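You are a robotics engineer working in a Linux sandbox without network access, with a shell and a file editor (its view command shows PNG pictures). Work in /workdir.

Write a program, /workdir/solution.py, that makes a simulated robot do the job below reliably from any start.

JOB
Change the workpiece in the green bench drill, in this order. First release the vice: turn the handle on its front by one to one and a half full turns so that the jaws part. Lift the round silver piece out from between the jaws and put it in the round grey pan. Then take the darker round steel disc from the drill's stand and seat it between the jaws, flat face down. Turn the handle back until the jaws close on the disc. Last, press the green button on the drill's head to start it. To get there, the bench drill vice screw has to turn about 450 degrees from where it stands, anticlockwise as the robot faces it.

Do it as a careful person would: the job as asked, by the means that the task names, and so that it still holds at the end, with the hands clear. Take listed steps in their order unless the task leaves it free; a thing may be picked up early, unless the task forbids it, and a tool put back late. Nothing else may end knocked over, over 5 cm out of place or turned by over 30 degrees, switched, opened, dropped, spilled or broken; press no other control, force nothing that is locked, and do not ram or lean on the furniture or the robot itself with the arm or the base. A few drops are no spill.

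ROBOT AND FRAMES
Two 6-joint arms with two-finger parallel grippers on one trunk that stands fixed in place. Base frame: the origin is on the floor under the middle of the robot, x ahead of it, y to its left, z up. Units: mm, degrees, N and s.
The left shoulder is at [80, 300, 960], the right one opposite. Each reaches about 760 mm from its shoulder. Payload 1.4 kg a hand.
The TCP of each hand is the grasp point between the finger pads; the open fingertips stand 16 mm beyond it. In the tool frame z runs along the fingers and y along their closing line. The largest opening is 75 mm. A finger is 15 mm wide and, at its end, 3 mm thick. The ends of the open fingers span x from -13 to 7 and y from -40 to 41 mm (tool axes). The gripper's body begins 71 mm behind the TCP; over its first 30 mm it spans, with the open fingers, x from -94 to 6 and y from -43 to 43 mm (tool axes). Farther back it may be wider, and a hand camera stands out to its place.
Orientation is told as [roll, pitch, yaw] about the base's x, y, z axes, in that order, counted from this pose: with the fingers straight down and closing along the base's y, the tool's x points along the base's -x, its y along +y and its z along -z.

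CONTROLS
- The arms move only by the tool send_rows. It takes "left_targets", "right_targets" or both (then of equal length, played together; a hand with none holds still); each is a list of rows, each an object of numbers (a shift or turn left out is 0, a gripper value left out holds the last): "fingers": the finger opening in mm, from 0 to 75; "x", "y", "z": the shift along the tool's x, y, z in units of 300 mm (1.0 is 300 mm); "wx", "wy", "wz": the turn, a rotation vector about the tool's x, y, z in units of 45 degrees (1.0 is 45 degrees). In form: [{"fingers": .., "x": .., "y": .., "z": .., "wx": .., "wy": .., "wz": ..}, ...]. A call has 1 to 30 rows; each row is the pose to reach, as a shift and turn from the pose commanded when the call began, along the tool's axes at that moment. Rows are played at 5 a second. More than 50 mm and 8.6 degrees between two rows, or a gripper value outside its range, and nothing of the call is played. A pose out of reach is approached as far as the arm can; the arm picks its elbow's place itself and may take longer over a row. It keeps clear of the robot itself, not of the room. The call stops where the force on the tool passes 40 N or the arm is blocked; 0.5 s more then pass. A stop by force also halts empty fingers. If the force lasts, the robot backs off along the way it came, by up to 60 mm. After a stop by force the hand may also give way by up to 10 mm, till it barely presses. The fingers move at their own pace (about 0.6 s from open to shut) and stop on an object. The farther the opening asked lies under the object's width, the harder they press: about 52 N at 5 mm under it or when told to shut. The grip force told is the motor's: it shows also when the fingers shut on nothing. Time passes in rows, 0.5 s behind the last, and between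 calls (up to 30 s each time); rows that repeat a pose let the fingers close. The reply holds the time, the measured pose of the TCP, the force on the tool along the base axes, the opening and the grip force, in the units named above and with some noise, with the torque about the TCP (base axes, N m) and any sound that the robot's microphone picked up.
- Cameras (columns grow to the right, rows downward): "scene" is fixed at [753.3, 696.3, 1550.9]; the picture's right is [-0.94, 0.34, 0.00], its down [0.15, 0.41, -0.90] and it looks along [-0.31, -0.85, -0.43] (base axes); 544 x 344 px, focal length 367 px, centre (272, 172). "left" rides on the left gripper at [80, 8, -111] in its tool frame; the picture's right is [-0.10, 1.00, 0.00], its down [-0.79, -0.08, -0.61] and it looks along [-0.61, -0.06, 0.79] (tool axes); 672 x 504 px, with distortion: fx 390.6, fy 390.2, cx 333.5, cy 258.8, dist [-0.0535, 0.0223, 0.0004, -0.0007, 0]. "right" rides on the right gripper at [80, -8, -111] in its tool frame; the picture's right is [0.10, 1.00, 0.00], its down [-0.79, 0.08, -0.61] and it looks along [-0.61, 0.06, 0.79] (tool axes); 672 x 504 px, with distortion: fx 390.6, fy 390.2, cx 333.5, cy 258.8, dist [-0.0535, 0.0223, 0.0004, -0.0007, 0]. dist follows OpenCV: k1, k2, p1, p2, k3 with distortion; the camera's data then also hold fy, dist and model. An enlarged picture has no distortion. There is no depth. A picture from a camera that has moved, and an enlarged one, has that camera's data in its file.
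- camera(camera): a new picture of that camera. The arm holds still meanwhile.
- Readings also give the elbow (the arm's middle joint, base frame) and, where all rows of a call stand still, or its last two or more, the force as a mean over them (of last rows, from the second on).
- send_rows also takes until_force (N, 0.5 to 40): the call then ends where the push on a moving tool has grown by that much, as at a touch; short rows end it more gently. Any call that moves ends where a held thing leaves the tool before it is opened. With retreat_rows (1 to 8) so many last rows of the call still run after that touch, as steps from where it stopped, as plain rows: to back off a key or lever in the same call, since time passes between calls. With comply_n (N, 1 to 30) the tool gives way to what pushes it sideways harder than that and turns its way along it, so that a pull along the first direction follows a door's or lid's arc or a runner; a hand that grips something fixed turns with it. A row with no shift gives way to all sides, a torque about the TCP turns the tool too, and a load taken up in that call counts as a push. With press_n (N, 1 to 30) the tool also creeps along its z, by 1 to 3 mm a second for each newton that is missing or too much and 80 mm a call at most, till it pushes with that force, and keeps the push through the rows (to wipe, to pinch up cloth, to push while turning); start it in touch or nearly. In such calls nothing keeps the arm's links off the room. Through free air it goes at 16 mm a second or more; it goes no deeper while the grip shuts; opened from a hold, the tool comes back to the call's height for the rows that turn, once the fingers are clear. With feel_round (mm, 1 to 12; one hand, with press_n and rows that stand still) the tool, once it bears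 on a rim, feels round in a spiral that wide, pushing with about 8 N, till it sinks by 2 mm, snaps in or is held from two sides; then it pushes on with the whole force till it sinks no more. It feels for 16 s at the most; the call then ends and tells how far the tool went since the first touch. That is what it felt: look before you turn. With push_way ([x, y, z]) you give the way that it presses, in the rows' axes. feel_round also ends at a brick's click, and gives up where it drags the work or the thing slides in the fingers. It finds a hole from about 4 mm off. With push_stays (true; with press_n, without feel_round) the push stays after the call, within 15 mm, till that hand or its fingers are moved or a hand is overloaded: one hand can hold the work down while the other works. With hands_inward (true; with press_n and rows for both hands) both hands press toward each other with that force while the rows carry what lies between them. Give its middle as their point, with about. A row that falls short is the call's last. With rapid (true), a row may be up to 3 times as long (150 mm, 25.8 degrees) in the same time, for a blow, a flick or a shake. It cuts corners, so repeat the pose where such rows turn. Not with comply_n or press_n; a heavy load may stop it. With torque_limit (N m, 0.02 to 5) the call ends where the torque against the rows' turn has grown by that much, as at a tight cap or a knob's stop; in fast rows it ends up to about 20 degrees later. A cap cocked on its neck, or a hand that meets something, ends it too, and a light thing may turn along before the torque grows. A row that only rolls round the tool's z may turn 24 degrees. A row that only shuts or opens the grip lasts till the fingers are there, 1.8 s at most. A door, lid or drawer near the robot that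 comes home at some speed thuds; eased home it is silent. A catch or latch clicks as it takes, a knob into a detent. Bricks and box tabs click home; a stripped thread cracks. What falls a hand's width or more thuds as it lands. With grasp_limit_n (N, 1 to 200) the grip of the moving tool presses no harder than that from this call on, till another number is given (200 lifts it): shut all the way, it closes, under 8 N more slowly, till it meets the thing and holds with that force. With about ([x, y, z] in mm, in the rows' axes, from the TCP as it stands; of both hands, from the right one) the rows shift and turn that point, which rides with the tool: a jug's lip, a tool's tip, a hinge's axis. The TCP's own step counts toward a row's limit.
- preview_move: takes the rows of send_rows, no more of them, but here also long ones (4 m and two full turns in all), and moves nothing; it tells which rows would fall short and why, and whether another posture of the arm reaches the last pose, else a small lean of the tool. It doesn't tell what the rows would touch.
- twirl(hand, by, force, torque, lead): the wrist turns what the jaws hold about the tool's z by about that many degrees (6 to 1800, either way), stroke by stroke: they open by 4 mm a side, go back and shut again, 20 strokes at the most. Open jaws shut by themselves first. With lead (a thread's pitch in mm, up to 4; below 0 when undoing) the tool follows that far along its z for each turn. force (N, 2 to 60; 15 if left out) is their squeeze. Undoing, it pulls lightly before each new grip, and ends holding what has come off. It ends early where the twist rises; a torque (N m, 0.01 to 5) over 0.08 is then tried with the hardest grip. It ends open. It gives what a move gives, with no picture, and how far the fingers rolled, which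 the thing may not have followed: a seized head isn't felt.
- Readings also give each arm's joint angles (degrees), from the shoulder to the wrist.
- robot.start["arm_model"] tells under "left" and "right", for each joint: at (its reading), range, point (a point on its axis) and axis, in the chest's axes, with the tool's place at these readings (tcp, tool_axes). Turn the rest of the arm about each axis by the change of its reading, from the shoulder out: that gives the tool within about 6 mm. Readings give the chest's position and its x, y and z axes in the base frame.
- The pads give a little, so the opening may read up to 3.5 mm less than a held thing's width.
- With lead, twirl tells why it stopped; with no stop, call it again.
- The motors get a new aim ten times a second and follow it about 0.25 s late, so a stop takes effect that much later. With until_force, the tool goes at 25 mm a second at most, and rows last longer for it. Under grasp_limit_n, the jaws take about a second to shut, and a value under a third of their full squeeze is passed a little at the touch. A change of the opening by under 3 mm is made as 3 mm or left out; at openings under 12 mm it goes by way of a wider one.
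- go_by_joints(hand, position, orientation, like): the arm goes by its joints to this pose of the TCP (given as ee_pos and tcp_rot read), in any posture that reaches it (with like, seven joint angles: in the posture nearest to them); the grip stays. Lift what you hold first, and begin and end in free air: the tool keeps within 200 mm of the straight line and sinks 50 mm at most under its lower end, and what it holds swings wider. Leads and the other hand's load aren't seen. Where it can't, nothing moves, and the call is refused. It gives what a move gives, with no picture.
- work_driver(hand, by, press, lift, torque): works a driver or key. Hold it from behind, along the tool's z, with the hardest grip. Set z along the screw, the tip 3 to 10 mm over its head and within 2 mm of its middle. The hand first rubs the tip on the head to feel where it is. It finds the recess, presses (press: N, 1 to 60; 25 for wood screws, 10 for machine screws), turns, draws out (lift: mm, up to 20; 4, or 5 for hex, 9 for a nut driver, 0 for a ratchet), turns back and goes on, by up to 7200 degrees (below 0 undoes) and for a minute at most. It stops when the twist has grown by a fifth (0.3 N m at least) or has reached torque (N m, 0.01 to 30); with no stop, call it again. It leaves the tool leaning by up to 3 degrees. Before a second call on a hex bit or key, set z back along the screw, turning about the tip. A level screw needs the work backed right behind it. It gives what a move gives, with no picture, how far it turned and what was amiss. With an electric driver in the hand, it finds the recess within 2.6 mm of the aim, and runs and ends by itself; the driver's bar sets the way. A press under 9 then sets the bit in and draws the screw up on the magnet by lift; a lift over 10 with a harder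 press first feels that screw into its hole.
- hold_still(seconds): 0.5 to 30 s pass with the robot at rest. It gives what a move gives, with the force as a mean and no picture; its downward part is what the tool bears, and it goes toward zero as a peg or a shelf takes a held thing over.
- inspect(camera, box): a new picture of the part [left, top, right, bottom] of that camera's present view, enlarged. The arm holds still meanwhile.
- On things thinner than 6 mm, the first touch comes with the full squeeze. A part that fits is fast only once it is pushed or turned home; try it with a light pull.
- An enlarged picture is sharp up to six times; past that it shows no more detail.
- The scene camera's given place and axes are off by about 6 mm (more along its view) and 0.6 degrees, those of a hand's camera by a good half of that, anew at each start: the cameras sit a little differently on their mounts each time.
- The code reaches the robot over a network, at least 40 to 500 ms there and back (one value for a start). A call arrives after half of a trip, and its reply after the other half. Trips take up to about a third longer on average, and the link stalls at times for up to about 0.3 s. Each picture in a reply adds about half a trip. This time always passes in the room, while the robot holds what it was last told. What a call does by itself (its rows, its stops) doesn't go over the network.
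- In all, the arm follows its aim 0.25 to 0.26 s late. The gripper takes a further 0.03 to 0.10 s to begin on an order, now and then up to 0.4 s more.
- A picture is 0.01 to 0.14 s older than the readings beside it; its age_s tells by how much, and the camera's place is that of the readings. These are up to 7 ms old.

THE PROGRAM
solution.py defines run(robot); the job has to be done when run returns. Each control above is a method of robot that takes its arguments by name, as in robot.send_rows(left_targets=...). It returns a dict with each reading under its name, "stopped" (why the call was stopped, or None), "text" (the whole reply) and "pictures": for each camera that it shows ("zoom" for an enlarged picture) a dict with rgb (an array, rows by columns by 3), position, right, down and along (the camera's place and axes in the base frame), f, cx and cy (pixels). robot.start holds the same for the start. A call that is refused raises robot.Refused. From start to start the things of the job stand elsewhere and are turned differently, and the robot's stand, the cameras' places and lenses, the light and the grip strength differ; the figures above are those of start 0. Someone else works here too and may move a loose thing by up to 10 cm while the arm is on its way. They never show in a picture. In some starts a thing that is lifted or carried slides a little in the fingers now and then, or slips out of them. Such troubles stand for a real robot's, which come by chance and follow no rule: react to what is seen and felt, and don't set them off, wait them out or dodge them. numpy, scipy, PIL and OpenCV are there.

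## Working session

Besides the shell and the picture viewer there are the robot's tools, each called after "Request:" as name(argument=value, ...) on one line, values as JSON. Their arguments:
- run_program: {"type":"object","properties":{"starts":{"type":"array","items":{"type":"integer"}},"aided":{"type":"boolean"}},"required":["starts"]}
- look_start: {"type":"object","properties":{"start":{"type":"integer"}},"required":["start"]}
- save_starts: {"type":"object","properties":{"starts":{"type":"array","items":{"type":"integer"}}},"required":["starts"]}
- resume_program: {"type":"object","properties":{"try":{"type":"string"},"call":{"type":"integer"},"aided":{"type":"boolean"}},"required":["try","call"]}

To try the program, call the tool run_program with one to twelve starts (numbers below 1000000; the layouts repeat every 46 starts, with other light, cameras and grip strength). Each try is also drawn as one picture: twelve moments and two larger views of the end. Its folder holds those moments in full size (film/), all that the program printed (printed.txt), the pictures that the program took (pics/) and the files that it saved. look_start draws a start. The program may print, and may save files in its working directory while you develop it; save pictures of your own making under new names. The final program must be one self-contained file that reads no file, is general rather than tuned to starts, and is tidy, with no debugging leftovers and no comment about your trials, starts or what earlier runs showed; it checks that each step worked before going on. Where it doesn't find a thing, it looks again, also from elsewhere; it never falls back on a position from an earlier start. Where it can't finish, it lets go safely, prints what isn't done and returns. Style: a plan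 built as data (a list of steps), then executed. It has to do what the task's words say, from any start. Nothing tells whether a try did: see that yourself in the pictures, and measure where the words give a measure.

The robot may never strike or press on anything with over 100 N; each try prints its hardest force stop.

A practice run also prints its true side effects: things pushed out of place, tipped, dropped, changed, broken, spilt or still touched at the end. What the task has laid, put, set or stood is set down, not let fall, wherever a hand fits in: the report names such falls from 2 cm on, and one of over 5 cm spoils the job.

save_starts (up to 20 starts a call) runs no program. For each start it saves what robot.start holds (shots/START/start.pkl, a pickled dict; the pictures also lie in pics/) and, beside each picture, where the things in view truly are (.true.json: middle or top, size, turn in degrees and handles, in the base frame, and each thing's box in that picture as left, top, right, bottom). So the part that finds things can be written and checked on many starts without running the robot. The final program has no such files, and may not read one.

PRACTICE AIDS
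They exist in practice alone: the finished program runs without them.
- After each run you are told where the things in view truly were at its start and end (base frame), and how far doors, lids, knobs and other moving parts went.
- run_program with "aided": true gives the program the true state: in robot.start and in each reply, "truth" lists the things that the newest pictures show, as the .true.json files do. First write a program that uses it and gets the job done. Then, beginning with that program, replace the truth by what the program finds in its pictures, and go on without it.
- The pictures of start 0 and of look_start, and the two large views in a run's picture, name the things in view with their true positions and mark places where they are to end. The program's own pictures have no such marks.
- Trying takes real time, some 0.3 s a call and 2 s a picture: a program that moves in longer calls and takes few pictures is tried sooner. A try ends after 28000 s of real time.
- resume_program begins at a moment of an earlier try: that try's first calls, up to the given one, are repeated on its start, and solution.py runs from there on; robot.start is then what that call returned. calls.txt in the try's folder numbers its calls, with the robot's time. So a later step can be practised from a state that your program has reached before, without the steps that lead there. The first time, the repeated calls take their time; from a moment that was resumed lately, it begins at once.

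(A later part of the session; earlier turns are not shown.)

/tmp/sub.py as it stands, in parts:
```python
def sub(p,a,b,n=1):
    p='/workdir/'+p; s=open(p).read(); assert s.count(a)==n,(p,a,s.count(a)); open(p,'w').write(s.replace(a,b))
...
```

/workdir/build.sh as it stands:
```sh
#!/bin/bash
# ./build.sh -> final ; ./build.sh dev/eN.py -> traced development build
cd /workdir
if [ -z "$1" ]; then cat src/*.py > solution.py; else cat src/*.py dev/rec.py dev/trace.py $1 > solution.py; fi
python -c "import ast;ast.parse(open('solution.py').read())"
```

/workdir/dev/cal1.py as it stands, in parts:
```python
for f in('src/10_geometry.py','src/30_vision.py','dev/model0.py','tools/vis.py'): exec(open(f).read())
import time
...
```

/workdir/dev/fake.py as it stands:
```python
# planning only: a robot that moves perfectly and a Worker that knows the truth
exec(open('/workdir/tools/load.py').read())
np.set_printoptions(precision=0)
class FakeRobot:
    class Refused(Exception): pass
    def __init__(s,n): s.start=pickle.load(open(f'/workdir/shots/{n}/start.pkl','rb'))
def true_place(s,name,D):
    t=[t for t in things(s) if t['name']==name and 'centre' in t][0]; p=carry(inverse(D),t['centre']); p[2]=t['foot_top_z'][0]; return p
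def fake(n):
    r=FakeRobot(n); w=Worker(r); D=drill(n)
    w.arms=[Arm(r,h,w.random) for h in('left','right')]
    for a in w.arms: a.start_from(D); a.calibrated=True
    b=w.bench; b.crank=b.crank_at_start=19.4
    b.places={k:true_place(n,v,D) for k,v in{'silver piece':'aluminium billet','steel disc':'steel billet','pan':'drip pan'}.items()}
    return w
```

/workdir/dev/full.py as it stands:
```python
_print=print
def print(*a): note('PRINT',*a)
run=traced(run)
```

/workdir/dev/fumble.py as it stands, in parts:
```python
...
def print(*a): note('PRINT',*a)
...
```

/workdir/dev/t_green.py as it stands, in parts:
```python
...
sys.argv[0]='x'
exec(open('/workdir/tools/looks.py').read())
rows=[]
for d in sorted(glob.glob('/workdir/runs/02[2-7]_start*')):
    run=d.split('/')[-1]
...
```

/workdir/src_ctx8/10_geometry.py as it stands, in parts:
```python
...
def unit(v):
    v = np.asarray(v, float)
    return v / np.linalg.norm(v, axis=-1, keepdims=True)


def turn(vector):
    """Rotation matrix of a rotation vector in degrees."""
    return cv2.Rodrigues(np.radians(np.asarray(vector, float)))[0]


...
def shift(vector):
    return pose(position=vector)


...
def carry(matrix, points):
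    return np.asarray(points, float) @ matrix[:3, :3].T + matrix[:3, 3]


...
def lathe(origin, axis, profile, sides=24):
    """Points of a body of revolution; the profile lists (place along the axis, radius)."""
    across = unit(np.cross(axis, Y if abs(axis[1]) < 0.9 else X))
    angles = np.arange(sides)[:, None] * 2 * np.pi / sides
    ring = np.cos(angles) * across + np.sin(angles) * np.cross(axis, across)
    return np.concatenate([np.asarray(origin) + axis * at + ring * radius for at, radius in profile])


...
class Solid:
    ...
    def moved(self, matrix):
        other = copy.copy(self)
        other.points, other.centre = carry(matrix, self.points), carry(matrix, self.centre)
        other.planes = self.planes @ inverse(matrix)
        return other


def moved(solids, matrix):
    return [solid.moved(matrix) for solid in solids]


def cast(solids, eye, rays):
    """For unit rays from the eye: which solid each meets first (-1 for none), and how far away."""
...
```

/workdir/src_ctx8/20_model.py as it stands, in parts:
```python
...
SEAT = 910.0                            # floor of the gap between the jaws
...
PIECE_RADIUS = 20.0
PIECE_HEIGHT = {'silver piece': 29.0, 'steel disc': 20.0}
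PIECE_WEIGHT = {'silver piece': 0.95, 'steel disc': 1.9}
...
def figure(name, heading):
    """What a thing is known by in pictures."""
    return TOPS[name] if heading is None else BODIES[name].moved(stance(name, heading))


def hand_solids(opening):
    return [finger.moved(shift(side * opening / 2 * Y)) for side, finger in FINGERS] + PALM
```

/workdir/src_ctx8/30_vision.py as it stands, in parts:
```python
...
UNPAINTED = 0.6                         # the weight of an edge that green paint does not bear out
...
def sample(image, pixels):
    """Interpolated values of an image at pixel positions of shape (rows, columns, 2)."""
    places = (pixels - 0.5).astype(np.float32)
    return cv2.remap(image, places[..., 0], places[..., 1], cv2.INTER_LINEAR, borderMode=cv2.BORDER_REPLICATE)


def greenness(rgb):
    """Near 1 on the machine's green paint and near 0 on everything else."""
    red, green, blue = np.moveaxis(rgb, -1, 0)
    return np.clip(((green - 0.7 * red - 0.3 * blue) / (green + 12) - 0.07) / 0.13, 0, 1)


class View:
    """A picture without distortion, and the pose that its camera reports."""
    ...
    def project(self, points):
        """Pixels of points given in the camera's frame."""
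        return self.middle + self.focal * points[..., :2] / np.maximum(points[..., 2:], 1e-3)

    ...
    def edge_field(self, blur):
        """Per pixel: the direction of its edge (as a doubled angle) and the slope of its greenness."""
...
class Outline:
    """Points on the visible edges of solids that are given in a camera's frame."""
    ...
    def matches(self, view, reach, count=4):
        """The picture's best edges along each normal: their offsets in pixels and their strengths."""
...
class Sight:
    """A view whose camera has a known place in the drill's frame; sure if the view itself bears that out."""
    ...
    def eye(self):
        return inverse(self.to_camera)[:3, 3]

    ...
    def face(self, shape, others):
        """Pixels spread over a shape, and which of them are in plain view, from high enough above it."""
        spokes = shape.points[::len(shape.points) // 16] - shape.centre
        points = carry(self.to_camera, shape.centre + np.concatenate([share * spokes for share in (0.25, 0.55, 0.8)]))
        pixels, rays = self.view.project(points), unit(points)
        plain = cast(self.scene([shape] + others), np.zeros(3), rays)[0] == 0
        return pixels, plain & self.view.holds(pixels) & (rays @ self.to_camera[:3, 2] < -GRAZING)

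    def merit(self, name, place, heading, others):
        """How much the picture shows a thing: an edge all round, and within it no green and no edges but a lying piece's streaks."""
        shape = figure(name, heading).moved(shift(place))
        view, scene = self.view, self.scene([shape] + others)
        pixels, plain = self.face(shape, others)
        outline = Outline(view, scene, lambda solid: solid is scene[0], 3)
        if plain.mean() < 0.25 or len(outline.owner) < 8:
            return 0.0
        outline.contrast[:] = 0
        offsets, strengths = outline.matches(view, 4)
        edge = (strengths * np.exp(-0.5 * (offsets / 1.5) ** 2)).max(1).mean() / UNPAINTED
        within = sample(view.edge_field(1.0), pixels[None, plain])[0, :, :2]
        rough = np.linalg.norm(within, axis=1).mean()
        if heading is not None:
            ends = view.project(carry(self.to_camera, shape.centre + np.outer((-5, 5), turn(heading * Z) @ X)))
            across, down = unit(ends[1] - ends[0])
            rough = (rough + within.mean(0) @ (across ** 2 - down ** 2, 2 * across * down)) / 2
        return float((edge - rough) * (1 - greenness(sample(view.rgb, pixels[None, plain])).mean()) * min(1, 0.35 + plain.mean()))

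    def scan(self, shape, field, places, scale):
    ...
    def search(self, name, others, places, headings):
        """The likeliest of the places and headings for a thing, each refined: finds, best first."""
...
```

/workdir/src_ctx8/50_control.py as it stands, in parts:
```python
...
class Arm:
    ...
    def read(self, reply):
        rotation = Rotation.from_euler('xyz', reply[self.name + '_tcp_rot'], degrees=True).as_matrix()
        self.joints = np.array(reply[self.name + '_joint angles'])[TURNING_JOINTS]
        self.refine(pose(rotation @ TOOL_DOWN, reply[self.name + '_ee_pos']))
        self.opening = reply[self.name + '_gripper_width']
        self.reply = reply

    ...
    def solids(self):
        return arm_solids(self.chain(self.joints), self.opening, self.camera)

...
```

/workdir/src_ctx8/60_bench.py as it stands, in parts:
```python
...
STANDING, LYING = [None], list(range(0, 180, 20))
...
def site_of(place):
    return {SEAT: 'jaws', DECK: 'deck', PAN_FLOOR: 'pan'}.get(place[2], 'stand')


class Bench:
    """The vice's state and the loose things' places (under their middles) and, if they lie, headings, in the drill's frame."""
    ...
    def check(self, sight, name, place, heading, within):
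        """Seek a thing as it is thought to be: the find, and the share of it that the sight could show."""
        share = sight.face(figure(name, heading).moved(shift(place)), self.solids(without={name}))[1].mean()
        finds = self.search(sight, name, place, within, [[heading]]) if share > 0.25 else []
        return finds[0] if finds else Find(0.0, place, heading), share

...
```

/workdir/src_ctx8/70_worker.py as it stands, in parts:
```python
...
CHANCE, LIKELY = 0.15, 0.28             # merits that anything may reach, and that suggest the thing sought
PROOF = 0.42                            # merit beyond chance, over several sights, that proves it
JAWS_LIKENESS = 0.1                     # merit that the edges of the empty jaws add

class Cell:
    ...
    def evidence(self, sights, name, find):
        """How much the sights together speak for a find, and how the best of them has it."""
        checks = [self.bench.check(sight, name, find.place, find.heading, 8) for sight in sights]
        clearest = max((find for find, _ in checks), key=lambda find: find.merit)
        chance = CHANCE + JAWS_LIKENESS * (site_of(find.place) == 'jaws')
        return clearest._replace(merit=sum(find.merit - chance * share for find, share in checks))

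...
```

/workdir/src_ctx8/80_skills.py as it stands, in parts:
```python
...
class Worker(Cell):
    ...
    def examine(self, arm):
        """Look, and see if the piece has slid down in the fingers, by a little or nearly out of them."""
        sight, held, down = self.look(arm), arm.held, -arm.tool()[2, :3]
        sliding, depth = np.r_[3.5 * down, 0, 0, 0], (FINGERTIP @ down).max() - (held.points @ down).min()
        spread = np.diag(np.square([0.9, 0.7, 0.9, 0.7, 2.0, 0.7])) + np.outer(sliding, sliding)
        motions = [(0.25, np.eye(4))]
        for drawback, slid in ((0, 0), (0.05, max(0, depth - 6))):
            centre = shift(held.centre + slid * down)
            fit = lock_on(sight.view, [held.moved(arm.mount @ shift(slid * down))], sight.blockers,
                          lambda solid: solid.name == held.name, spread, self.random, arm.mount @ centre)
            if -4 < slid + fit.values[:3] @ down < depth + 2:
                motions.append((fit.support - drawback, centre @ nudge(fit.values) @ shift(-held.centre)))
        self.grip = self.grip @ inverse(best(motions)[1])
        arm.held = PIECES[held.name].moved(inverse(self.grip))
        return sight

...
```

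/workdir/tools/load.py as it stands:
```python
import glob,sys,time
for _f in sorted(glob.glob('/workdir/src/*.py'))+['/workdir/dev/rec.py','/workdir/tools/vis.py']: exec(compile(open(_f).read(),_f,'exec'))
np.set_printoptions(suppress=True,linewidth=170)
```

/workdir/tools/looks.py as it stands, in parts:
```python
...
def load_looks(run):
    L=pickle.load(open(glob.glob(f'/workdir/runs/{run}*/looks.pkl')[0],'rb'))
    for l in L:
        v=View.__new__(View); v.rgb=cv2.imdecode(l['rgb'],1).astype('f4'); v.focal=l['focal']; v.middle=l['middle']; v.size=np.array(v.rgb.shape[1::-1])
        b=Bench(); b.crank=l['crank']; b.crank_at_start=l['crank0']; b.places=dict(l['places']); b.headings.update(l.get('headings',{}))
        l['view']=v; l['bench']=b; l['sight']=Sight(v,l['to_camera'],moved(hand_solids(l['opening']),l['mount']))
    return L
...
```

```bash
cd /workdir && cat > dev/t_green2.py <<'E'
import sys
sys.argv[0]='x'
exec(open('/workdir/tools/looks.py').read())
def mirrored(solids, eye, top):
    ray = unit(top - eye) * (1, 1, -1)
    met = cast(solids, top, unit(lathe(ray, ray, [(0, 0.08), (0, 0.16)], 6)))[0]
    return np.mean([index >= 0 and solids[index].finish == 'green' for index in met])
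parts={}
def merit(self, name, place, heading, others):
    shape = figure(name, heading).moved(shift(place))
    view, scene = self.view, self.scene([shape] + others)
    pixels, plain = self.face(shape, others)
    outline = Outline(view, scene, lambda solid: solid is scene[0], 3)
    if plain.mean() < 0.25 or len(outline.owner) < 8:
        return 0.0
    outline.contrast[:] = 0
    offsets, strengths = outline.matches(view, 4)
    edge = (strengths * np.exp(-0.5 * (offsets / 1.5) ** 2)).max(1).mean() / UNPAINTED
    within = sample(view.edge_field(1.0), pixels[None, plain])[0, :, :2]
    rough = np.linalg.norm(within, axis=1).mean()
    if heading is not None:
        ends = view.project(carry(self.to_camera, shape.centre + np.outer((-5, 5), turn(heading * Z) @ X)))
        across, down = unit(ends[1] - ends[0])
        rough = (rough + within.mean(0) @ (across ** 2 - down ** 2, 2 * across * down)) / 2
    g=greenness(sample(view.rgb, pixels[None, plain])).mean()
    rec.append((place,heading,(edge-rough)*min(1,0.35+plain.mean()),g,mirrored(others,self.eye(),shape.centre),plain.mean()))
    return float((edge - rough) * (1 - g) * min(1, 0.35 + plain.mean()))
Sight.merit=merit
rows=[]
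for d in sorted(glob.glob('/workdir/runs/02[2-7]_start*')):
    run=d.split('/')[-1]
    try: Ls=pickle.load(open(d+'/looks.pkl','rb'))
    except: continue
    for i,l in enumerate(Ls):
        name='steel disc'; t=l['truth'].get(name)
        if t is None or l['held'] or name in l['places'] or t[0][2]>900: continue
        v=View.__new__(View); v.rgb=cv2.imdecode(l['rgb'],1).astype('f4'); v.focal=l['focal']; v.middle=l['middle']; v.size=np.array(v.rgb.shape[1::-1])
        b=Bench(); b.crank=l['crank']; b.crank_at_start=l['crank0']; b.places=dict(l['places']); b.headings.update(l.get('headings',{}))
        s=Sight(v,l['to_camera'],moved(hand_solids(l['opening']),l['mount']))
        rec=[]
        b.search(s,name,kinds=[STANDING])
        rows.append((run,i,t,rec))
pickle.dump(rows,open('/workdir/v/green2.pkl','wb'))
print(len(rows))
E
export OMP_NUM_THREADS=1; time python3 dev/t_green2.py && python3 - <<'E'
import pickle,numpy as np
rows=pickle.load(open('/workdir/v/green2.pkl','rb'))
T=[];F=[]
for run,i,t,rec in rows:
    for p,h,raw,g,m,sh in rec:
        d=np.linalg.norm((p-t[0])[:2])
        if d<8 and t[1]<3: T.append((raw,g,m,run,i))
        elif d>25: F.append((raw,g,m,run,i,p))
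print('true, green:'); 
for r in T:
    if r[1]>0.4: print('  %.2f %.2f %.2f'%r[:3],r[3:])
G=sorted([r for r in F if r[1]>0.4 and r[2]>0.4],key=lambda r:-r[0])
print('false, green+mirror',len(G),'of',len(F)); 
for r in G[:15]: print('  %.2f %.2f %.2f'%r[:3],r[3:])
print('false old top',np.sort([r[0]*(1-r[1]) for r in F])[::-1][:15].round(2))
E
```

```text
122
true, green:
  0.52 0.96 0.83 ('022_start112', 22)
  0.53 0.43 1.00 ('022_start115', 22)
  0.64 0.43 1.00 ('023_start120', 20)
  0.73 0.83 0.67 ('023_start134', 20)
  0.67 0.46 0.42 ('023_start99', 26)
  0.72 0.97 0.67 ('023_start99', 28)
  0.68 0.51 0.50 ('023_start99', 30)
  0.75 0.97 0.75 ('023_start99', 32)
  0.74 0.42 0.92 ('024_start50', 26)
  0.69 0.54 1.00 ('024_start74', 20)
  0.64 0.69 1.00 ('024_start74', 22)
  0.73 0.96 0.67 ('024_start99', 22)
  0.63 0.91 0.83 ('025_start140', 38)
  0.63 0.60 1.00 ('027_start155', 3)
  0.55 0.95 1.00 ('027_start155', 23)
  0.61 1.00 0.92 ('027_start168', 30)
  0.59 0.94 1.00 ('027_start168', 32)
  0.59 0.98 0.83 ('027_start169', 26)
  0.48 0.82 0.92 ('027_start169', 29)
  0.56 1.00 1.00 ('027_start169', 34)
  0.41 0.72 0.50 ('027_start169', 36)
  0.06 0.55 0.75 ('027_start169', 41)
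  0.48 0.80 0.92 ('027_start169', 43)
false, green+mirror 169 of 1248
  0.47 0.55 1.00 ('022_start103', 25, array([ -5.10736199, -35.49567559, 910.        ]))
  0.26 0.99 1.00 ('022_start103', 23, array([-34.99199979,  89.58040671, 829.        ]))
  0.21 0.50 0.92 ('022_start103', 25, array([ -2.54585332, -26.61328246, 910.        ]))
  0.21 1.00 1.00 ('023_start100', 22, array([ 42.93473161,  64.88497907, 829.        ]))
  0.19 1.00 0.50 ('025_start159', 34, array([-75.1704562 , -88.01727379, 829.        ]))
  0.18 1.00 1.00 ('027_start168', 33, array([ 51.76795695,  65.02245713, 829.        ]))
  0.17 1.00 1.00 ('022_start103', 24, array([-45.47788932,  99.34976517, 829.        ]))
  0.17 1.00 1.00 ('023_start132', 20, array([ 72.04755233, -55.23812604, 829.        ]))
  0.16 1.00 0.75 ('027_start155', 3, array([-88.90644041,  87.01698257, 829.        ]))
  0.15 1.00 0.50 ('025_start159', 34, array([-89.33129811, -88.00365638, 829.        ]))
  0.15 1.00 0.83 ('027_start155', 3, array([-96.676795  ,  80.12339176, 829.        ]))
  0.15 1.00 1.00 ('022_start112', 23, array([ 92.5824828 , -47.36923059, 829.        ]))
  0.14 1.00 0.67 ('027_start169', 42, array([-83.25602835,  92.70257157, 829.        ]))
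  0.14 1.00 1.00 ('025_start140', 28, array([-56.62379579, -97.78611711, 829.        ]))
  0.14 1.00 1.00 ('022_start103', 24, array([-33.62195336,  97.93460182, 829.        ]))
false old top [0.41 0.39 0.39 0.34 0.33 0.33 0.32 0.31 0.31 0.31 0.31 0.3  0.3  0.3
 0.3 ]
real	2m26.133s
user	2m22.111s
sys	0m1.384s
```

```bash
cd /workdir && grep -nE "look#|search steel|evidence|located|PRINT" runs/027_start169/trace.txt | sed -n '/look#26/,/look#45/p' | cut -c1-210 | head -90
```

```text
241:[141] look#26 right sup 0.41 287 nudge [-1.3 -0.4 -2.   0.1  0.1 -0. ] tool [-226.5  121.3  938.7]
242:[141] search steel disc [(0.01, [-171.4, 85.1, 770.0], None), (0.0, [-170.8, 85.2, 770.0], None)] true (array([-170.8,   82.9,  770. ]), 0)
243:[141] search steel disc [(0.2, [-62.1, -256.8, 770.0], None), (0.18, [-216.6, -113.8, 774.0], 135)] true (array([-170.8,   82.9,  770. ]), 0)
244:[141] search steel disc [(0.2, [-62.1, -256.8, 770.0], None)] true (array([-170.8,   82.9,  770. ]), 0)
245:[141] evidence 1 0.05 [ -62.1 -256.8  770. ] None
246:[141] search steel disc [(0.2, [-216.4, -113.8, 774.0], 136), (0.18, [-216.2, -112.4, 774.0], 137)] true (array([-170.8,   82.9,  770. ]), 0)
247:[141] evidence 1 0.07 [-216.4 -113.8  774. ] 135.96
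249:[143] search steel disc [(0.29, [-311.7, 3.9, 770.0], 123), (0.23, [-291.5, 41.7, 770.0], None)] true (array([-170.8,   82.9,  770. ]), 0)
250:[143] search steel disc [(0.22, [-311.8, 4.0, 770.0], 125)] true (array([-170.8,   82.9,  770. ]), 0)
251:[143] evidence 2 0.13 [-311.8    4.   770. ] 124.89
252:[143] search steel disc [(0.23, [-291.5, 41.7, 770.0], None)] true (array([-170.8,   82.9,  770. ]), 0)
253:[143] evidence 2 0.08 [-291.5   41.7  770. ] None
254:[143] search steel disc [(0.01, [-171.4, 85.1, 770.0], None), (0.0, [-170.8, 85.2, 770.0], None)] true (array([-170.8,   82.9,  770. ]), 0)
255:[143] evidence 2 -0.18 [-171.4   85.1  770. ] None
258:[145] look#27 right sup 0.27 92 nudge [-0.1 -0.7  0.6 -0.   0.1 -0. ] tool [-347.7   25.9  897.5]
259:[145] search steel disc [(-0.0, [-304.8, -35.1, 770.0], None), (-0.0, [-292.1, -30.0, 770.0], None)] true (array([-170.8,   82.9,  770. ]), 0)
260:[145] search steel disc [(0.22, [-311.8, 4.0, 770.0], 125)] true (array([-170.8,   82.9,  770. ]), 0)
261:[145] search steel disc [(0.0, [-312.2, 10.3, 770.0], 126), (0.0, [-316.3, -0.7, 770.0], 121)] true (array([-170.8,   82.9,  770. ]), 0)
262:[145] evidence 3 -0.02 [-311.8    4.   770. ] 124.89
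263:[145] search steel disc [(0.23, [-291.5, 41.7, 770.0], None)] true (array([-170.8,   82.9,  770. ]), 0)
264:[145] search steel disc [(-0.0, [-295.7, 47.2, 770.0], None), (-0.0, [-284.7, 40.8, 770.0], None)] true (array([-170.8,   82.9,  770. ]), 0)
265:[145] evidence 3 -0.07 [-291.5   41.7  770. ] None
266:[145] search steel disc [(0.01, [-171.4, 85.1, 770.0], None), (0.0, [-170.8, 85.2, 770.0], None)] true (array([-170.8,   82.9,  770. ]), 0)
267:[145] search steel disc [(0.21, [-171.1, 84.6, 770.0], None), (0.19, [-170.5, 84.6, 770.0], None)] true (array([-170.8,   82.9,  770. ]), 0)
268:[145] evidence 3 -0.04 [-171.1   84.6  770. ] None
269:[145] search steel disc [(-0.0, [-312.6, -32.4, 770.0], None), (-0.0, [-300.4, -41.2, 770.0], None)] true (array([-170.8,   82.9,  770. ]), 0)
270:[145] search steel disc [(0.0, [-301.0, -41.4, 770.0], None), (0.0, [-310.4, -37.8, 770.0], None)] true (array([-170.8,   82.9,  770. ]), 0)
271:[145] evidence 3 -0.3 [-304.8  -35.1  770. ] None
272:[145] search steel disc [(-0.0, [-293.4, -25.8, 770.0], None), (-0.0, [-289.5, -37.3, 770.0], None)] true (array([-170.8,   82.9,  770. ]), 0)
273:[145] search steel disc [(-0.0, [-289.7, -24.2, 770.0], None), (-0.0, [-295.0, -34.3, 770.0], None)] true (array([-170.8,   82.9,  770. ]), 0)
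274:[145] evidence 3 -0.33 [-292.1  -30.   770. ] None
277:[147] look#28 right sup 0.33 170 nudge [-0.2  0.4 -0.1 -0.2 -0.  -0. ] tool [-386.7  -74.2  953.2]
278:[147] search steel disc [(0.27, [-172.4, 85.2, 770.0], None), (0.18, [-168.7, 84.2, 770.0], None)] true (array([-170.8,   82.9,  770. ]), 0)
279:[147] search steel disc [(0.27, [-9.8, -247.2, 770.0], None), (0.27, [-172.4, 85.2, 770.0], None)] true (array([-170.8,   82.9,  770. ]), 0)
280:[147] search steel disc [(0.0, [-15.2, -243.5, 770.0], None), (-0.04, [-11.2, -255.4, 770.0], None)] true (array([-170.8,   82.9,  770. ]), 0)
281:[147] search steel disc [(0.3, [-8.9, -248.8, 770.0], None)] true (array([-170.8,   82.9,  770. ]), 0)
282:[147] evidence 4 -0.03 [  -8.9 -248.8  770. ] None
283:[147] search steel disc [(0.01, [-171.4, 85.1, 770.0], None)] true (array([-170.8,   82.9,  770. ]), 0)
284:[147] search steel disc [(0.22, [-171.1, 84.4, 770.0], None)] true (array([-170.8,   82.9,  770. ]), 0)
285:[147] search steel disc [(0.27, [-172.4, 85.2, 770.0], None)] true (array([-170.8,   82.9,  770. ]), 0)
286:[147] evidence 4 0.07 [-172.4   85.2  770. ] None
287:[147] search steel disc [(0.0, [-172.2, 42.0, 928.0], 137)] true (array([-170.8,   82.9,  770. ]), 0)
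288:[147] search steel disc [(0.18, [-168.4, 42.6, 928.0], 156)] true (array([-170.8,   82.9,  770. ]), 0)
289:[147] evidence 4 -0.06 [-168.4   42.6  928. ] 155.66
290:[147] search steel disc [(0.11, [-260.7, -90.2, 774.0], 140), (0.07, [-271.7, -97.2, 774.0], 137)] true (array([-170.8,   82.9,  770. ]), 0)
291:[147] search steel disc [(0.03, [-257.5, -92.4, 774.0], 133), (-0.13, [-272.7, -96.6, 774.0], 131)] true (array([-170.8,   82.9,  770. ]), 0)
292:[147] search steel disc [(0.22, [-264.1, -98.2, 774.0], 132)] true (array([-170.8,   82.9,  770. ]), 0)
293:[147] evidence 4 -0.06 [-264.1  -98.2  774. ] 132.25
297:[150] look#29 left sup 0.36 374 nudge [-1.7  0.9 -2.7  0.  -0.2 -0.5] tool [-192.5  193.1  954.9]
298:[150] search steel disc [(0.09, [-169.8, 83.8, 770.0], None), (-0.0, [-154.8, 81.8, 770.0], None)] true (array([-170.8,   82.9,  770. ]), 0)
299:[150] search steel disc [(0.25, [-210.0, -116.9, 774.0], 102), (0.25, [-9.7, -9.9, 910.0], None)] true (array([-170.8,   82.9,  770. ]), 0)
300:[150] search steel disc [(0.16, [-212.7, -120.8, 774.0], 96), (0.1, [-213.5, -105.6, 774.0], 107)] true (array([-170.8,   82.9,  770. ]), 0)
301:[150] search steel disc [(0.23, [-212.9, -127.6, 774.0], 102), (0.1, [-214.2, -112.2, 774.0], 101)] true (array([-170.8,   82.9,  770. ]), 0)
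302:[150] search steel disc [(0.16, [-202.5, -121.7, 774.0], 101), (0.15, [-208.0, -109.2, 774.0], 103)] true (array([-170.8,   82.9,  770. ]), 0)
303:[150] search steel disc [(0.26, [-210.1, -116.9, 774.0], 102)] true (array([-170.8,   82.9,  770. ]), 0)
304:[150] evidence 5 0.29 [-210.1 -116.9  774. ] 102.14
305:[150] search steel disc [(-0.0, [-7.9, -13.6, 910.0], None)] true (array([-170.8,   82.9,  770. ]), 0)
306:[150] search steel disc [(0.24, [-8.0, -9.6, 910.0], None)] true (array([-170.8,   82.9,  770. ]), 0)
307:[150] evidence 5 -0.13 [ -8.   -9.6 910. ] None
311:[153] look#30 right sup 0.37 354 nudge [ 0.4 -0.8  1.3  0.1 -0.   0.1] tool [-321.8  -10.7  954.7]
312:[153] search steel disc [(0.28, [-245.0, -98.2, 774.0], 107), (0.1, [-225.5, -98.8, 774.0], -4)] true (array([-170.8,   82.9,  770. ]), 0)
313:[153] search steel disc [(0.16, [-212.7, -120.8, 774.0], 96), (0.1, [-213.5, -105.6, 774.0], 107)] true (array([-170.8,   82.9,  770. ]), 0)
314:[153] search steel disc [(0.23, [-212.9, -127.6, 774.0], 102), (0.1, [-214.2, -112.2, 774.0], 101)] true (array([-170.8,   82.9,  770. ]), 0)
315:[153] search steel disc [(0.16, [-202.5, -121.7, 774.0], 101), (0.15, [-208.0, -109.2, 774.0], 103)] true (array([-170.8,   82.9,  770. ]), 0)
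316:[153] search steel disc [(0.26, [-210.1, -116.9, 774.0], 102)] true (array([-170.8,   82.9,  770. ]), 0)
317:[153] search steel disc [(0.15, [-201.4, -122.9, 774.0], 100), (0.08, [-212.3, -107.8, 774.0], 105)] true (array([-170.8,   82.9,  770. ]), 0)
318:[153] evidence 6 0.28 [-210.1 -116.9  774. ] 102.14
319:[153] search steel disc [(-0.0, [-7.9, -13.6, 910.0], None)] true (array([-170.8,   82.9,  770. ]), 0)
320:[153] search steel disc [(0.24, [-8.0, -9.6, 910.0], None)] true (array([-170.8,   82.9,  770. ]), 0)
321:[153] evidence 6 -0.18 [ -8.   -9.6 910. ] None
322:[153] search steel disc [(-0.06, [-238.6, -97.8, 774.0], 96), (-0.15, [-247.0, -91.7, 774.0], 110)] true (array([-170.8,   82.9,  770. ]), 0)
323:[153] search steel disc [(0.18, [-251.0, -98.7, 774.0], 100), (0.03, [-241.5, -90.1, 774.0], 112)] true (array([-170.8,   82.9,  770. ]), 0)
324:[153] search steel disc [(0.08, [-250.3, -95.9, 774.0], 106), (0.03, [-241.5, -96.5, 774.0], 108)] true (array([-170.8,   82.9,  770. ]), 0)
325:[153] search steel disc [(0.08, [-236.6, -96.5, 774.0], 110), (0.07, [-249.0, -89.2, 774.0], 107)] true (array([-170.8,   82.9,  770. ]), 0)
326:[153] search steel disc [(0.1, [-244.6, -90.9, 774.0], 107), (0.03, [-251.4, -95.3, 774.0], 107)] true (array([-170.8,   82.9,  770. ]), 0)
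327:[153] search steel disc [(0.29, [-245.2, -96.9, 774.0], 112)] true (array([-170.8,   82.9,  770. ]), 0)
328:[153] evidence 6 0.0 [-245.2  -96.9  774. ] 111.89
329:[153] search steel disc [(0.23, [-225.7, -91.2, 774.0], -4), (0.16, [-223.5, -104.8, 774.0], -6)] true (array([-170.8,   82.9,  770. ]), 0)
330:[153] search steel disc [(0.24, [-231.7, -101.2, 774.0], 0), (0.17, [-225.8, -106.2, 774.0], -1)] true (array([-170.8,   82.9,  770. ]), 0)
331:[153] search steel disc [(-0.04, [-227.6, -88.4, 774.0], -9), (-0.09, [-231.8, -99.1, 774.0], -4)] true (array([-170.8,   82.9,  770. ]), 0)
332:[153] search steel disc [(0.19, [-233.2, -97.3, 774.0], -8), (0.18, [-224.2, -94.6, 774.0], -5)] true (array([-170.8,   82.9,  770. ]), 0)
333:[153] search steel disc [(0.11, [-226.0, -99.0, 774.0], -6)] true (array([-170.8,   82.9,  770. ]), 0)
334:[153] evidence 6 0.08 [-231.7 -101.2  774. ] 0.47
337:[155] look#31 right sup 0.41 354 nudge [-2.   2.  -0.7  0.2  0.1 -0.1] tool [-278.8   23.5  953.2]
338:[155] search steel disc [(0.29, [-233.0, -93.7, 774.0], 25), (0.25, [-228.7, -102.4, 774.0], 26)] true (array([-170.8,   82.9,  770. ]), 0)
339:[155] search steel disc [(0.16, [-212.7, -120.8, 774.0], 96), (0.1, [-213.5, -105.6, 774.0], 107)] true (array([-170.8,   82.9,  770. ]), 0)
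340:[155] search steel disc [(0.23, [-212.9, -127.6, 774.0], 102), (0.1, [-214.2, -112.2, 774.0], 101)] true (array([-170.8,   82.9,  770. ]), 0)
341:[155] search steel disc [(0.16, [-202.5, -121.7, 774.0], 101), (0.15, [-208.0, -109.2, 774.0], 103)] true (array([-170.8,   82.9,  770. ]), 0)
342:[155] search steel disc [(0.26, [-210.1, -116.9, 774.0], 102)] true (array([-170.8,   82.9,  770. ]), 0)
343:[155] search steel disc [(0.15, [-201.4, -122.9, 774.0], 100), (0.08, [-212.3, -107.8, 774.0], 105)] true (array([-170.8,   82.9,  770. ]), 0)
```

```bash
cd /workdir && grep -hE "located (silver|steel)" runs/0[12]*/trace.txt | grep -v "None true" | cut -c1-150 | head -50; for f in $(grep -lE "located silver.*774\. *\] -?[0-9]" runs/0*/trace.txt); do echo $f; grep -E "evidence|located" $f | grep -B6 -E "located silver.*774\. *\] -?[0-9]" | grep -E "774" | cut -c1-120 | tail -8; done
```

```text
[106] located silver piece [-233.7  -41.3  774. ] 140.77 true (array([-231.2,  -40.9,  774. ]), 90)
[120] located silver piece [-211.5  -60.9  774. ] 151.0 true (array([-210.1,  -59.6,  772. ]), 90)
[125] located silver piece [-211.   -60.5  774. ] 147.94 true (array([-210.1,  -59.6,  772. ]), 90)
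[130] located silver piece [-210.8  -60.3  774. ] 148.31 true (array([-210.1,  -59.6,  772. ]), 90)
[135] located silver piece [-210.7  -60.2  774. ] 148.18 true (array([-210.1,  -59.6,  772. ]), 90)
[113] located silver piece [-131.7   88.7  770. ] 97.41 true (array([-131.7,   86.5,  769. ]), 90)
[127] located silver piece [-132.9   58.7  770. ] 96.41 true (array([-133.8,   57. ,  765. ]), 90)
[152] located silver piece [-134.7   25.   770. ] 102.42 true (array([-132.9,   25.4,  762. ]), 90)
[158] located silver piece [-135.3   24.4  770. ] 106.25 true (array([-132.9,   25.4,  762. ]), 90)
[172] located silver piece [-136.4   28.1  770. ] 114.64 true (array([-132.9,   25.4,  762. ]), 90)
[177] located silver piece [-136.2   27.7  770. ] 110.15 true (array([-132.9,   25.4,  762. ]), 90)
[132] located silver piece [-302.  -143.4  774. ] 137.89 true (array([-301.2, -146.6,  772. ]), 90)
[145] located silver piece [-281.9 -155.   774. ] 174.22 true (array([-281.1, -155.2,  771. ]), 90)
[159] located silver piece [-257.9 -150.9  774. ] 14.58 true (array([-255.9, -151.3,  767. ]), 90)
[164] located silver piece [-260.8 -150.6  774. ] 14.49 true (array([-255.9, -151.3,  767. ]), 90)
[177] located silver piece [-242.1 -145.8  774. ] 5.99 true (array([-239.5, -146.5,  767. ]), 90)
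[182] located silver piece [-241.  -145.6  774. ] 3.95 true (array([-239.5, -146.5,  767. ]), 90)
[188] located silver piece [-240.5 -145.9  774. ] 3.83 true (array([-239.5, -146.5,  767. ]), 90)
[214] located steel disc [-365.7   60.8  770. ] 99.59 true (array([-365.4,   58.9,  766. ]), 90)
[125] located silver piece [ -7.7   0.5 910. ] 88.95 true (array([ 2021.8, -2397.8,    -7. ]), 90)
[141] located silver piece [ -1.9  27.  910. ] 101.34 true (array([ 2021.8, -2397.8,    -7. ]), 90)
[148] located silver piece [ -7.2  30.8 910. ] 94.56 true (array([ 2021.8, -2397.8,    -7. ]), 90)
[152] located silver piece [ -7.4  30.9 910. ] 91.02 true (array([ 2021.8, -2397.8,    -7. ]), 90)
[154] located silver piece [  0.8  42.6 910. ] 92.65 true (array([ 2021.8, -2397.8,    -7. ]), 90)
[110] located silver piece [-139.4 -118.3  770. ] 55.8 true (array([-148.7, -112.4,  767. ]), 90)
[136] located silver piece [-133.7  -88.   770. ] 37.77 true (array([-133.9,  -88.9,  767. ]), 90)
[144] located silver piece [-134.8  -86.2  770. ] 40.91 true (array([-133.9,  -88.9,  767. ]), 90)
[159] located silver piece [ -4.4  31.6 910. ] 91.77 true (array([-133.9,  -88.9,  767. ]), 90)
[183] located silver piece [-129.1  -88.8  770. ] 41.08 true (array([-133.9,  -88.9,  767. ]), 90)
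[188] located silver piece [-133.8  -89.4  770. ] 45.25 true (array([-133.9,  -88.9,  767. ]), 90)
[140] located silver piece [-200.4 -115.   774. ] 74.59 true (array([-195.5, -159.2,  770. ]), 180)
[107] located silver piece [-181.1 -123.7  774. ] 160.21 true (array([-181.1, -122.7,  770. ]), 90)
[131] located silver piece [-180.5  -83.9  774. ] 164.13 true (array([-180.4,  -83.4,  767. ]), 90)
[155] located silver piece [-180.8  -78.4  770. ] 167.37 true (array([-180.4,  -83.4,  767. ]), 90)
[177] located silver piece [-183.5  -79.8  770. ] 167.51 true (array([-180.4,  -83.4,  767. ]), 90)
[154] located steel disc [ -8.6  29.8 910. ] 143.62 true (array([-312.1,  725.3,    0. ]), 0)
[135] located silver piece [-222.  -122.2  774. ] 153.21 true (array([-220.9, -122.9,  773. ]), 90)
[140] located silver piece [-222.9 -123.5  774. ] 152.17 true (array([-220.9, -122.9,  773. ]), 90)
[145] located silver piece [-221.4 -123.7  774. ] 152.02 true (array([-220.9, -122.9,  773. ]), 90)
[112] located silver piece [-258.2 -181.3  770. ] 166.38 true (array([-257.9, -180.8,  766. ]), 90)
[138] located silver piece [-227.1 -269.7  770. ] 94.97 true (array([-227.4, -267.6,  763. ]), 90)
[207] located steel disc [-301.4  -46.9  770. ] 163.59 true (array([-303. ,  -48.2,  766. ]), 90)
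[141] located silver piece [-225.4 -269.1  770. ] 46.43 true (array([-223.4, -270.2,  768. ]), 90)
[224] located steel disc [-259.4   22.3  770. ] 105.94 true (array([-256.9,   22.4,  762. ]), 90)
[232] located steel disc [-258.9   23.2  770. ] 108.34 true (array([-256.9,   22.4,  762. ]), 90)
[239] located steel disc [-262.1   21.5  770. ] 106.04 true (array([-256.9,   22.4,  762. ]), 90)
[252] located steel disc [-261.4   23.2  770. ] 115.29 true (array([-256.9,   22.4,  762. ]), 90)
[259] located steel disc [-262.5   23.1  770. ] 107.58 true (array([-256.9,   22.4,  762. ]), 90)
[272] located steel disc [-261.4   23.3  770. ] 115.23 true (array([-256.9,   22.4,  762. ]), 90)
[279] located steel disc [-262.7   22.9  770. ] 107.13 true (array([-256.9,   22.4,  762. ]), 90)
runs/019_start10/trace.txt
[120] evidence 2 1.14 [-211.5  -60.9  774. ] 151.0
[120] evidence 2 0.74 [-216.6  -70.5  774. ] 148.89
[120] evidence 2 1.14 [-212.   -60.5  774. ] 153.81
[120] evidence 2 0.74 [-216.6  -70.2  774. ] 149.7
[120] located silver piece [-211.5  -60.9  774. ] 151.0 true (array([-210.1,  -59.6,  772. ]), 90)
[125] located silver piece [-211.   -60.5  774. ] 147.94 true (array([-210.1,  -59.6,  772. ]), 90)
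[130] located silver piece [-210.8  -60.3  774. ] 148.31 true (array([-210.1,  -59.6,  772. ]), 90)
[135] located silver piece [-210.7  -60.2  774. ] 148.18 true (array([-210.1,  -59.6,  772. ]), 90)
runs/019_start17/trace.txt
[177] evidence 2 0.74 [-242.1 -145.8  774. ] 5.84
[177] evidence 2 0.1 [-246.5 -154.   774. ] 150.51
[177] evidence 2 0.14 [-247.3 -143.1  774. ] 107.17
[177] evidence 2 0.75 [-242.1 -145.8  774. ] 5.99
[177] evidence 2 0.74 [-242.1 -145.8  774. ] 5.92
[177] located silver piece [-242.1 -145.8  774. ] 5.99 true (array([-239.5, -146.5,  767. ]), 90)
[182] located silver piece [-241.  -145.6  774. ] 3.95 true (array([-239.5, -146.5,  767. ]), 90)
[188] located silver piece [-240.5 -145.9  774. ] 3.83 true (array([-239.5, -146.5,  767. ]), 90)
runs/019_start31/trace.txt
[140] evidence 14 0.26 [-206.  -100.7  774. ] 97.77
[140] evidence 14 0.5 [-200.4 -115.   774. ] 74.59
[140] located silver piece [-200.4 -115.   774. ] 74.59 true (array([-195.5, -159.2,  770. ]), 180)
runs/019_start39/trace.txt
[105] evidence 1 0.04 [-161.   -34.1  774. ] None
[107] evidence 2 0.6 [-181.1 -123.7  774. ] 160.21
[107] located silver piece [-181.1 -123.7  774. ] 160.21 true (array([-181.1, -122.7,  770. ]), 90)
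[131] evidence 2 1.08 [-180.5  -83.9  774. ] 164.13
[131] evidence 2 1.06 [-180.3  -83.9  774. ] 163.23
[131] evidence 2 0.47 [-177.8  -69.5  774. ] 164.68
[131] located silver piece [-180.5  -83.9  774. ] 164.13 true (array([-180.4,  -83.4,  767. ]), 90)
runs/019_start9/trace.txt
[135] evidence 2 0.83 [-221.8 -121.9  774. ] 146.98
[135] evidence 2 0.85 [-222.  -122.2  774. ] 153.21
[135] evidence 2 0.27 [-227.  -129.5  774. ] 138.08
[135] located silver piece [-222.  -122.2  774. ] 153.21 true (array([-220.9, -122.9,  773. ]), 90)
[140] located silver piece [-222.9 -123.5  774. ] 152.17 true (array([-220.9, -122.9,  773. ]), 90)
[145] located silver piece [-221.4 -123.7  774. ] 152.02 true (array([-220.9, -122.9,  773. ]), 90)
runs/023_start129/trace.txt
[103] evidence 2 0.86 [-221.4 -155.1  774. ] 15.16
[103] evidence 2 0.82 [-217.9 -167.7  774. ] 15.89
[103] evidence 2 0.86 [-221.4 -155.1  774. ] 15.25
[103] evidence 2 -0.04 [-192.9 -128.7  774. ] None
[103] located silver piece [-221.4 -155.1  774. ] 15.25 true (array([-222.1, -159.3,  767. ]), 90)
```

```bash
cd /workdir && python3 - <<'E'
exec(open('tools/sub.py').read())
sub('src/80_skills.py',"motions = [(0.25, np.eye(4))]","motions = [(0.2, np.eye(4))]")
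sub('src/80_skills.py',"(0.05, max(0, depth - 6))","(0.03, max(0, depth - 6))")
sub('src/70_worker.py',"JAWS_LIKENESS = 0.1                     # merit that the edges of the empty jaws add",
"LIKENESS = 0.1                          # merit that the empty jaws have as a standing piece, or the pan's rim as a lying one")
sub('src/70_worker.py',"chance = CHANCE + JAWS_LIKENESS * (site_of(find.place) == 'jaws')","chance = CHANCE + LIKENESS * (site_of(find.place) == ('jaws' if find.heading is None else 'pan'))")
sub('src/30_vision.py','''    def merit(self, name, place, heading, others):
        """How much the picture shows a thing: an edge all round, and within it no green and no edges but a lying piece's streaks."""
''','''    def mirrored(self, top, others):
        """How much of what a level, shiny top mirrors is painted green."""
        ray = unit(top - self.eye()) * (1, 1, -1)
        met = cast(others, top, unit(lathe(ray, ray, [(0, 0.08), (0, 0.16)], 6)))[0]
        return np.mean([index >= 0 and others[index].finish == 'green' for index in met])

    def merit(self, name, place, heading, others):
        """How much the picture shows a thing: an edge all round, and within it
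        no edges but a lying piece's streaks and no green but what the dark disc mirrors."""
''')
sub('src/30_vision.py','''        return float((edge - rough) * (1 - greenness(sample(view.rgb, pixels[None, plain])).mean()) * min(1, 0.35 + plain.mean()))
''','''        green = greenness(sample(view.rgb, pixels[None, plain])).mean()
        if name == 'steel disc' and heading is None and place[2] < SEAT:
            green *= 1 - 0.8 * self.mirrored(shape.centre, others)
        return float((edge - rough) * (1 - green) * min(1, 0.35 + plain.mean()))
''')
E
cat dev/mock.py | head -80; export OMP_NUM_THREADS=1; ./build.sh dev/full.py; cat > dev/t_g3.py <<'E'
import sys
sys.argv[0]='x'
exec(open('/workdir/tools/looks.py').read())
for run,idx in (('027_start169',(26,29,34,36,43)),('027_start168',(30,32)),('027_start155',(2,3,23)),('023_start99',(28,32,34))):
    L=load_looks(run)
    for i in idx:
        l=L[i]; t=l['truth']['steel disc'][0]
        f,sh=l['bench'].check(l['sight'],'steel disc',t,None,14)
        print(run,i,round(f.merit,2),(f.place-t).round(1),sh)
E
python3 dev/t_g3.py
```

```text
# whole plan against a robot that moves perfectly, with the truth in place of vision
exec(open('/workdir/dev/fake.py').read())
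class Mock:
    class Refused(Exception): pass
    def __init__(s,n,trouble=None):
        s.start=pickle.load(open(f'/workdir/shots/{n}/start.pkl','rb')); s.D=drill(n); s.rng=np.random.default_rng(n); s.trouble=trouble
        s.K={h:Kinematics(s.start,h) for h in('left','right')}; s.q={h:rjoints(s.start,h) for h in s.K}; s.C={h:s.K[h].chain(s.q[h])[0] for h in s.K}; s.open={h:75. for h in s.K}
        s.b=Bench(); s.b.crank=s.b.crank_at_start=19.4; s.calls=0; s.held=None; s.peg=None; s.worst=(99,''); s.started=False; s.most=0; s.looks=0; s.band=DEAD_BAND*s.rng.uniform(.5,1.4)*s.rng.uniform(.8,1.2,6)
        s.b.places={k:true_place(n,v,s.D) for k,v in{'silver piece':'aluminium billet','steel disc':'steel billet','pan':'drip pan'}.items()}
    def reply(s,stopped=None):
        r={'stopped':stopped,'text':'','heard':'click' if s.started else None}
        for h in s.K:
            T=s.K[h].chain(s.q[h])[0]; r[h+'_ee_pos']=T[:3,3].tolist(); r[h+'_tcp_rot']=Rotation.from_matrix(T[:3,:3]@TOOL_DOWN).as_euler('xyz',degrees=True).tolist()
            r[h+'_joint angles']=np.insert(s.q[h],2,0).tolist(); r[h+'_gripper_width']=s.open[h]; r[h+'_contact_force']=[0,0,0]
        return r
    def hold_still(s,seconds): return s.reply()
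    def send_rows(s,left_targets=None,right_targets=None,**k):
        s.calls+=1; h='left' if left_targets else 'right'; rows=left_targets or right_targets; C0=s.C[h]; assert len(rows)<=30
        for row in rows:
            g=lambda *n:np.array([row.get(x,0) for x in n]); last=s.C[h]; s.C[h]=C0@pose(turn(45*g('wx','wy','wz')),300*g('x','y','z'))
            d=inverse(last)@s.C[h]; assert np.linalg.norm(d[:3,3])<50 and np.linalg.norm(turn_vector(d[:3,:3]))<8.6
            T=inverse(s.D)@s.C[h]
            if s.peg is not None:
                _,y,z=carry(T,PEG_IN_HAND)-HUB; a=s.b.crank+wrap(np.degrees(np.arctan2(y,z))-s.b.crank)
                stop=19.4-270 if site_of(s.b.places['steel disc'])=='jaws' else -9999
                if a<stop: T=crank_pose(stop-a)@T; a=stop
                s.b.crank=a; s.most=max(s.most,s.b.turned())
            q=s.K[h].solve(s.D@T,s.q[h],spare=0)
            if q is not None:
                if s.held: _,p,ax=s.K[h].chain(q); q=q-PIECE_WEIGHT[s.held[0]]*np.cross(ax,(s.D@T)[:3,3]-p)[:,2]/STIFFNESS
                e=q-s.q[h]; s.q[h]=np.where(abs(e)>s.band*1.2,q-np.sign(e)*s.band*.85,s.q[h])
            T=inverse(s.D)@s.K[h].chain(s.q[h])[0]; T1=T
            if abs(T[0,3])<30 and abs(T[1,3])<60 and tip_height(T)<JAW_TOP: T=with_tips_at(T,JAW_TOP)
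            if T is not T1: q=s.K[h].solve(s.D@T,s.q[h],spare=0); s.q[h]=s.q[h] if q is None else q
            if s.held:
                name,grip=s.held; at=(T@inverse(grip))[:3,3]
                if s.trouble=='slip' and at[2]>960 and s.rng.random()<.1: s.trouble=None; s.held=None; s.open[h]=0.; R=s.b.resting_places(name); s.b.note(name,s.rng.choice(R[np.linalg.norm((R-at)[:,:2],axis=1)<130]),s.rng.uniform(0,180)); print('   slipped to',name,s.b.places[name],round(s.b.headings[name])); return s.reply('left the tool')
            if s.peg is None and s.b.crank is not None:
                ch=s.K[h].chain(s.q[h]); Tt=inverse(s.D)@ch[0]; hand=hand_spheres(s.open[h],np.array([80,0,-111.])); L=link_spheres(ch); L[:,:3]=carry(inverse(s.D),L[:,:3])
                sp=np.r_[np.c_[carry(Tt,hand[:,:3]),hand[:,3]][hand[:,3]>5],L]; c=Obstacles(s.b.solids()).clearance(sp) if s.calls%1==0 and row is rows[-1] else 99
                if c<s.worst[0]: s.worst=(round(c,1),s.calls)
            if s.open[h]<5 and not s.held:
                tip=carry(T,FINGERTIP).mean(0); p=s.b.places.get('steel disc')
                if p is not None and tip[2]<790 and np.linalg.norm((p-tip)[:2]+12*unit(T[:2,2]))<26: s.b.places['steel disc']=p+(T[:3,3]-(inverse(s.D)@last)[:3,3])*(1,1,0)
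                if np.linalg.norm(tip-BUTTON-4*X)<4: s.started=True
            if 'fingers' in row:
                o=row['fingers']
                if o<s.open[h]:
                    if np.linalg.norm(carry(T,PEG_IN_HAND)-carry(crank_pose(s.b.crank),PEG))<8: s.peg=1; o=18.2
                    for name in PIECES:
                        p=s.b.places.get(name)
                        if p is not None and np.linalg.norm((carry(T,(.5,0,6))-p)[:2])<(12 if s.b.headings[name] is None else 22) and 0<tip_height(T)-p[2]<PIECE_HEIGHT[name]:
                            G=inverse(s.b.pose(name))@T; o=38.9 if abs(G[2,1])<.7 else PIECE_HEIGHT[name]-1
                            s.held=(name,G); del s.b.places[name]; s.b.headings[name]=None
                else:
                    s.peg=None
                    if s.held:
                        name,grip=s.held; at=(T@inverse(grip))[:3,3]; R=s.b.resting_places(name); R=R[R[:,2]<at[2]+45]; R=R[np.linalg.norm((R-at)[:,:2],axis=1)<5]; s.b.places[name]=np.r_[at[:2],R[:,2].max()]; s.held=None
                s.open[h]=o
        if s.trouble in('pan','steel disc') and s.b.turned()>400 and s.trouble in s.b.places and np.linalg.norm(T[:3,3]-s.b.places[s.trouble])<200 and (s.trouble=='pan')==bool(s.held):
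            name=s.trouble; old=s.b.places.pop(name); R=s.b.resting_places(name); d=np.linalg.norm(R-old,axis=1); R=R[(d>40)&(d<100)&(R[:,2]==770)]
            if name=='pan': R=R[np.linalg.norm(R-s.b.places['steel disc'],axis=1)>92]
            s.b.places[name]=s.rng.choice(R); s.trouble=None; print('   moved',name,old,'to',s.b.places[name])
        return s.reply()
    def sag(s,name,h,T):
        _,p,ax=s.K[h].chain(s.q[h]); J=np.cross(ax,(s.D@T)[:3,3]-p)[:,2]; return -np.sum(J*np.radians(PIECE_WEIGHT[name]*J/STIFFNESS))
    def camera(s,camera): return s.start
def install(m):
    G=globals()
    def look(arm,solids,blockers): arm.calibrated=True; m.looks+=1; return Sight(None,arm.mount@inverse(arm.tool()),[])
    Arm.look=look; Cell.overview=lambda s:s.scene
    def examine(w,arm):
        w.grip=pose(turn(-np.degrees(np.arctan2(-m.held[1][0,1],m.held[1][1,1]))*Z))@m.held[1]; m.looks+=1
    Worker.examine=examine; Worker.running=lambda w,s:m.started
    Bench.check=lambda b,sight,name,place,heading,within:(Find(.7,m.b.places[name].copy(),m.b.headings[name]),1) if np.linalg.norm(m.b.places[name]-place)<within else (Find(0,place,heading),1)
    def search(b,sight,name,near=None,within=np.inf,kinds=None):
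        p=m.b.places[name]; return [Find(.7,p.copy(),m.b.headings[name])] if near is None or np.linalg.norm(p-near)<within else []
    Bench.search=search
    def measure(b,sight,within): b.crank=m.b.crank; return True
    Bench.measure_crank=measure
027_start169 26 0.39 [-0.5  2.3  0. ] 1.0
027_start169 29 0.38 [1.3 0.9 0. ] 1.0
027_start169 34 0.45 [-0.8  1.8  0. ] 1.0
027_start169 36 0.23 [-0.8  0.7  0. ] 1.0
027_start169 43 0.38 [1. 1. 0.] 1.0
027_start168 30 0.45 [-1.   1.8  0. ] 1.0
027_start168 32 0.48 [1.4 0.6 0. ] 1.0
027_start155 2 0.46 [-0.8  2.1  0. ] 0.9791666666666666
027_start155 3 0.55 [0.5 2.1 0. ] 1.0
027_start155 23 0.44 [-0.7  1.5  0. ] 1.0
023_start99 28 0.4 [-1.9  2.1  0. ] 1.0
023_start99 32 0.46 [-1.8  1.7  0. ] 1.0
023_start99 34 0.46 [0.6 0.7 0. ] 1.0
```

```bash
cd /workdir && pkill -f plan10.py; cat v/mc1.txt | tail -5; export OMP_NUM_THREADS=1; ./build.sh dev/full.py; (timeout 500 python3 dev/mock.py 0 31 | tail -12) & (timeout 500 python3 dev/mock.py slip 2 | tail -12); wait
```

```text
8 {'silve': 0, 'steel': 0} of 3 225 s
9 {'silve': 0, 'steel': 0} of 3 106 s
10 {'silve': 0, 'steel': 0} of 3 120 s
11 {'silve': 0, 'steel': 0} of 3 264 s
12 {'silve': 0, 'steel': 0} of 3 115 s
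2 {'silver': 'pan', 'steel ': 'jaws'} most 462 gap 40.1 started True calls 212 looks 47 worst (13.2, 122) cpu 59 ['+', '+', '+', '+']
0 {'silver': 'pan', 'steel ': 'jaws'} most 459 gap 40.0 started True calls 203 looks 43 worst (15.1, 82) cpu 44 ['+', '+', '+', '+']
31 {'silver': 'pan', 'steel ': 'jaws'} most 459 gap 40.2 started True calls 201 looks 47 worst (7.3, 87) cpu 44 ['+', '+', '+', '+']
```

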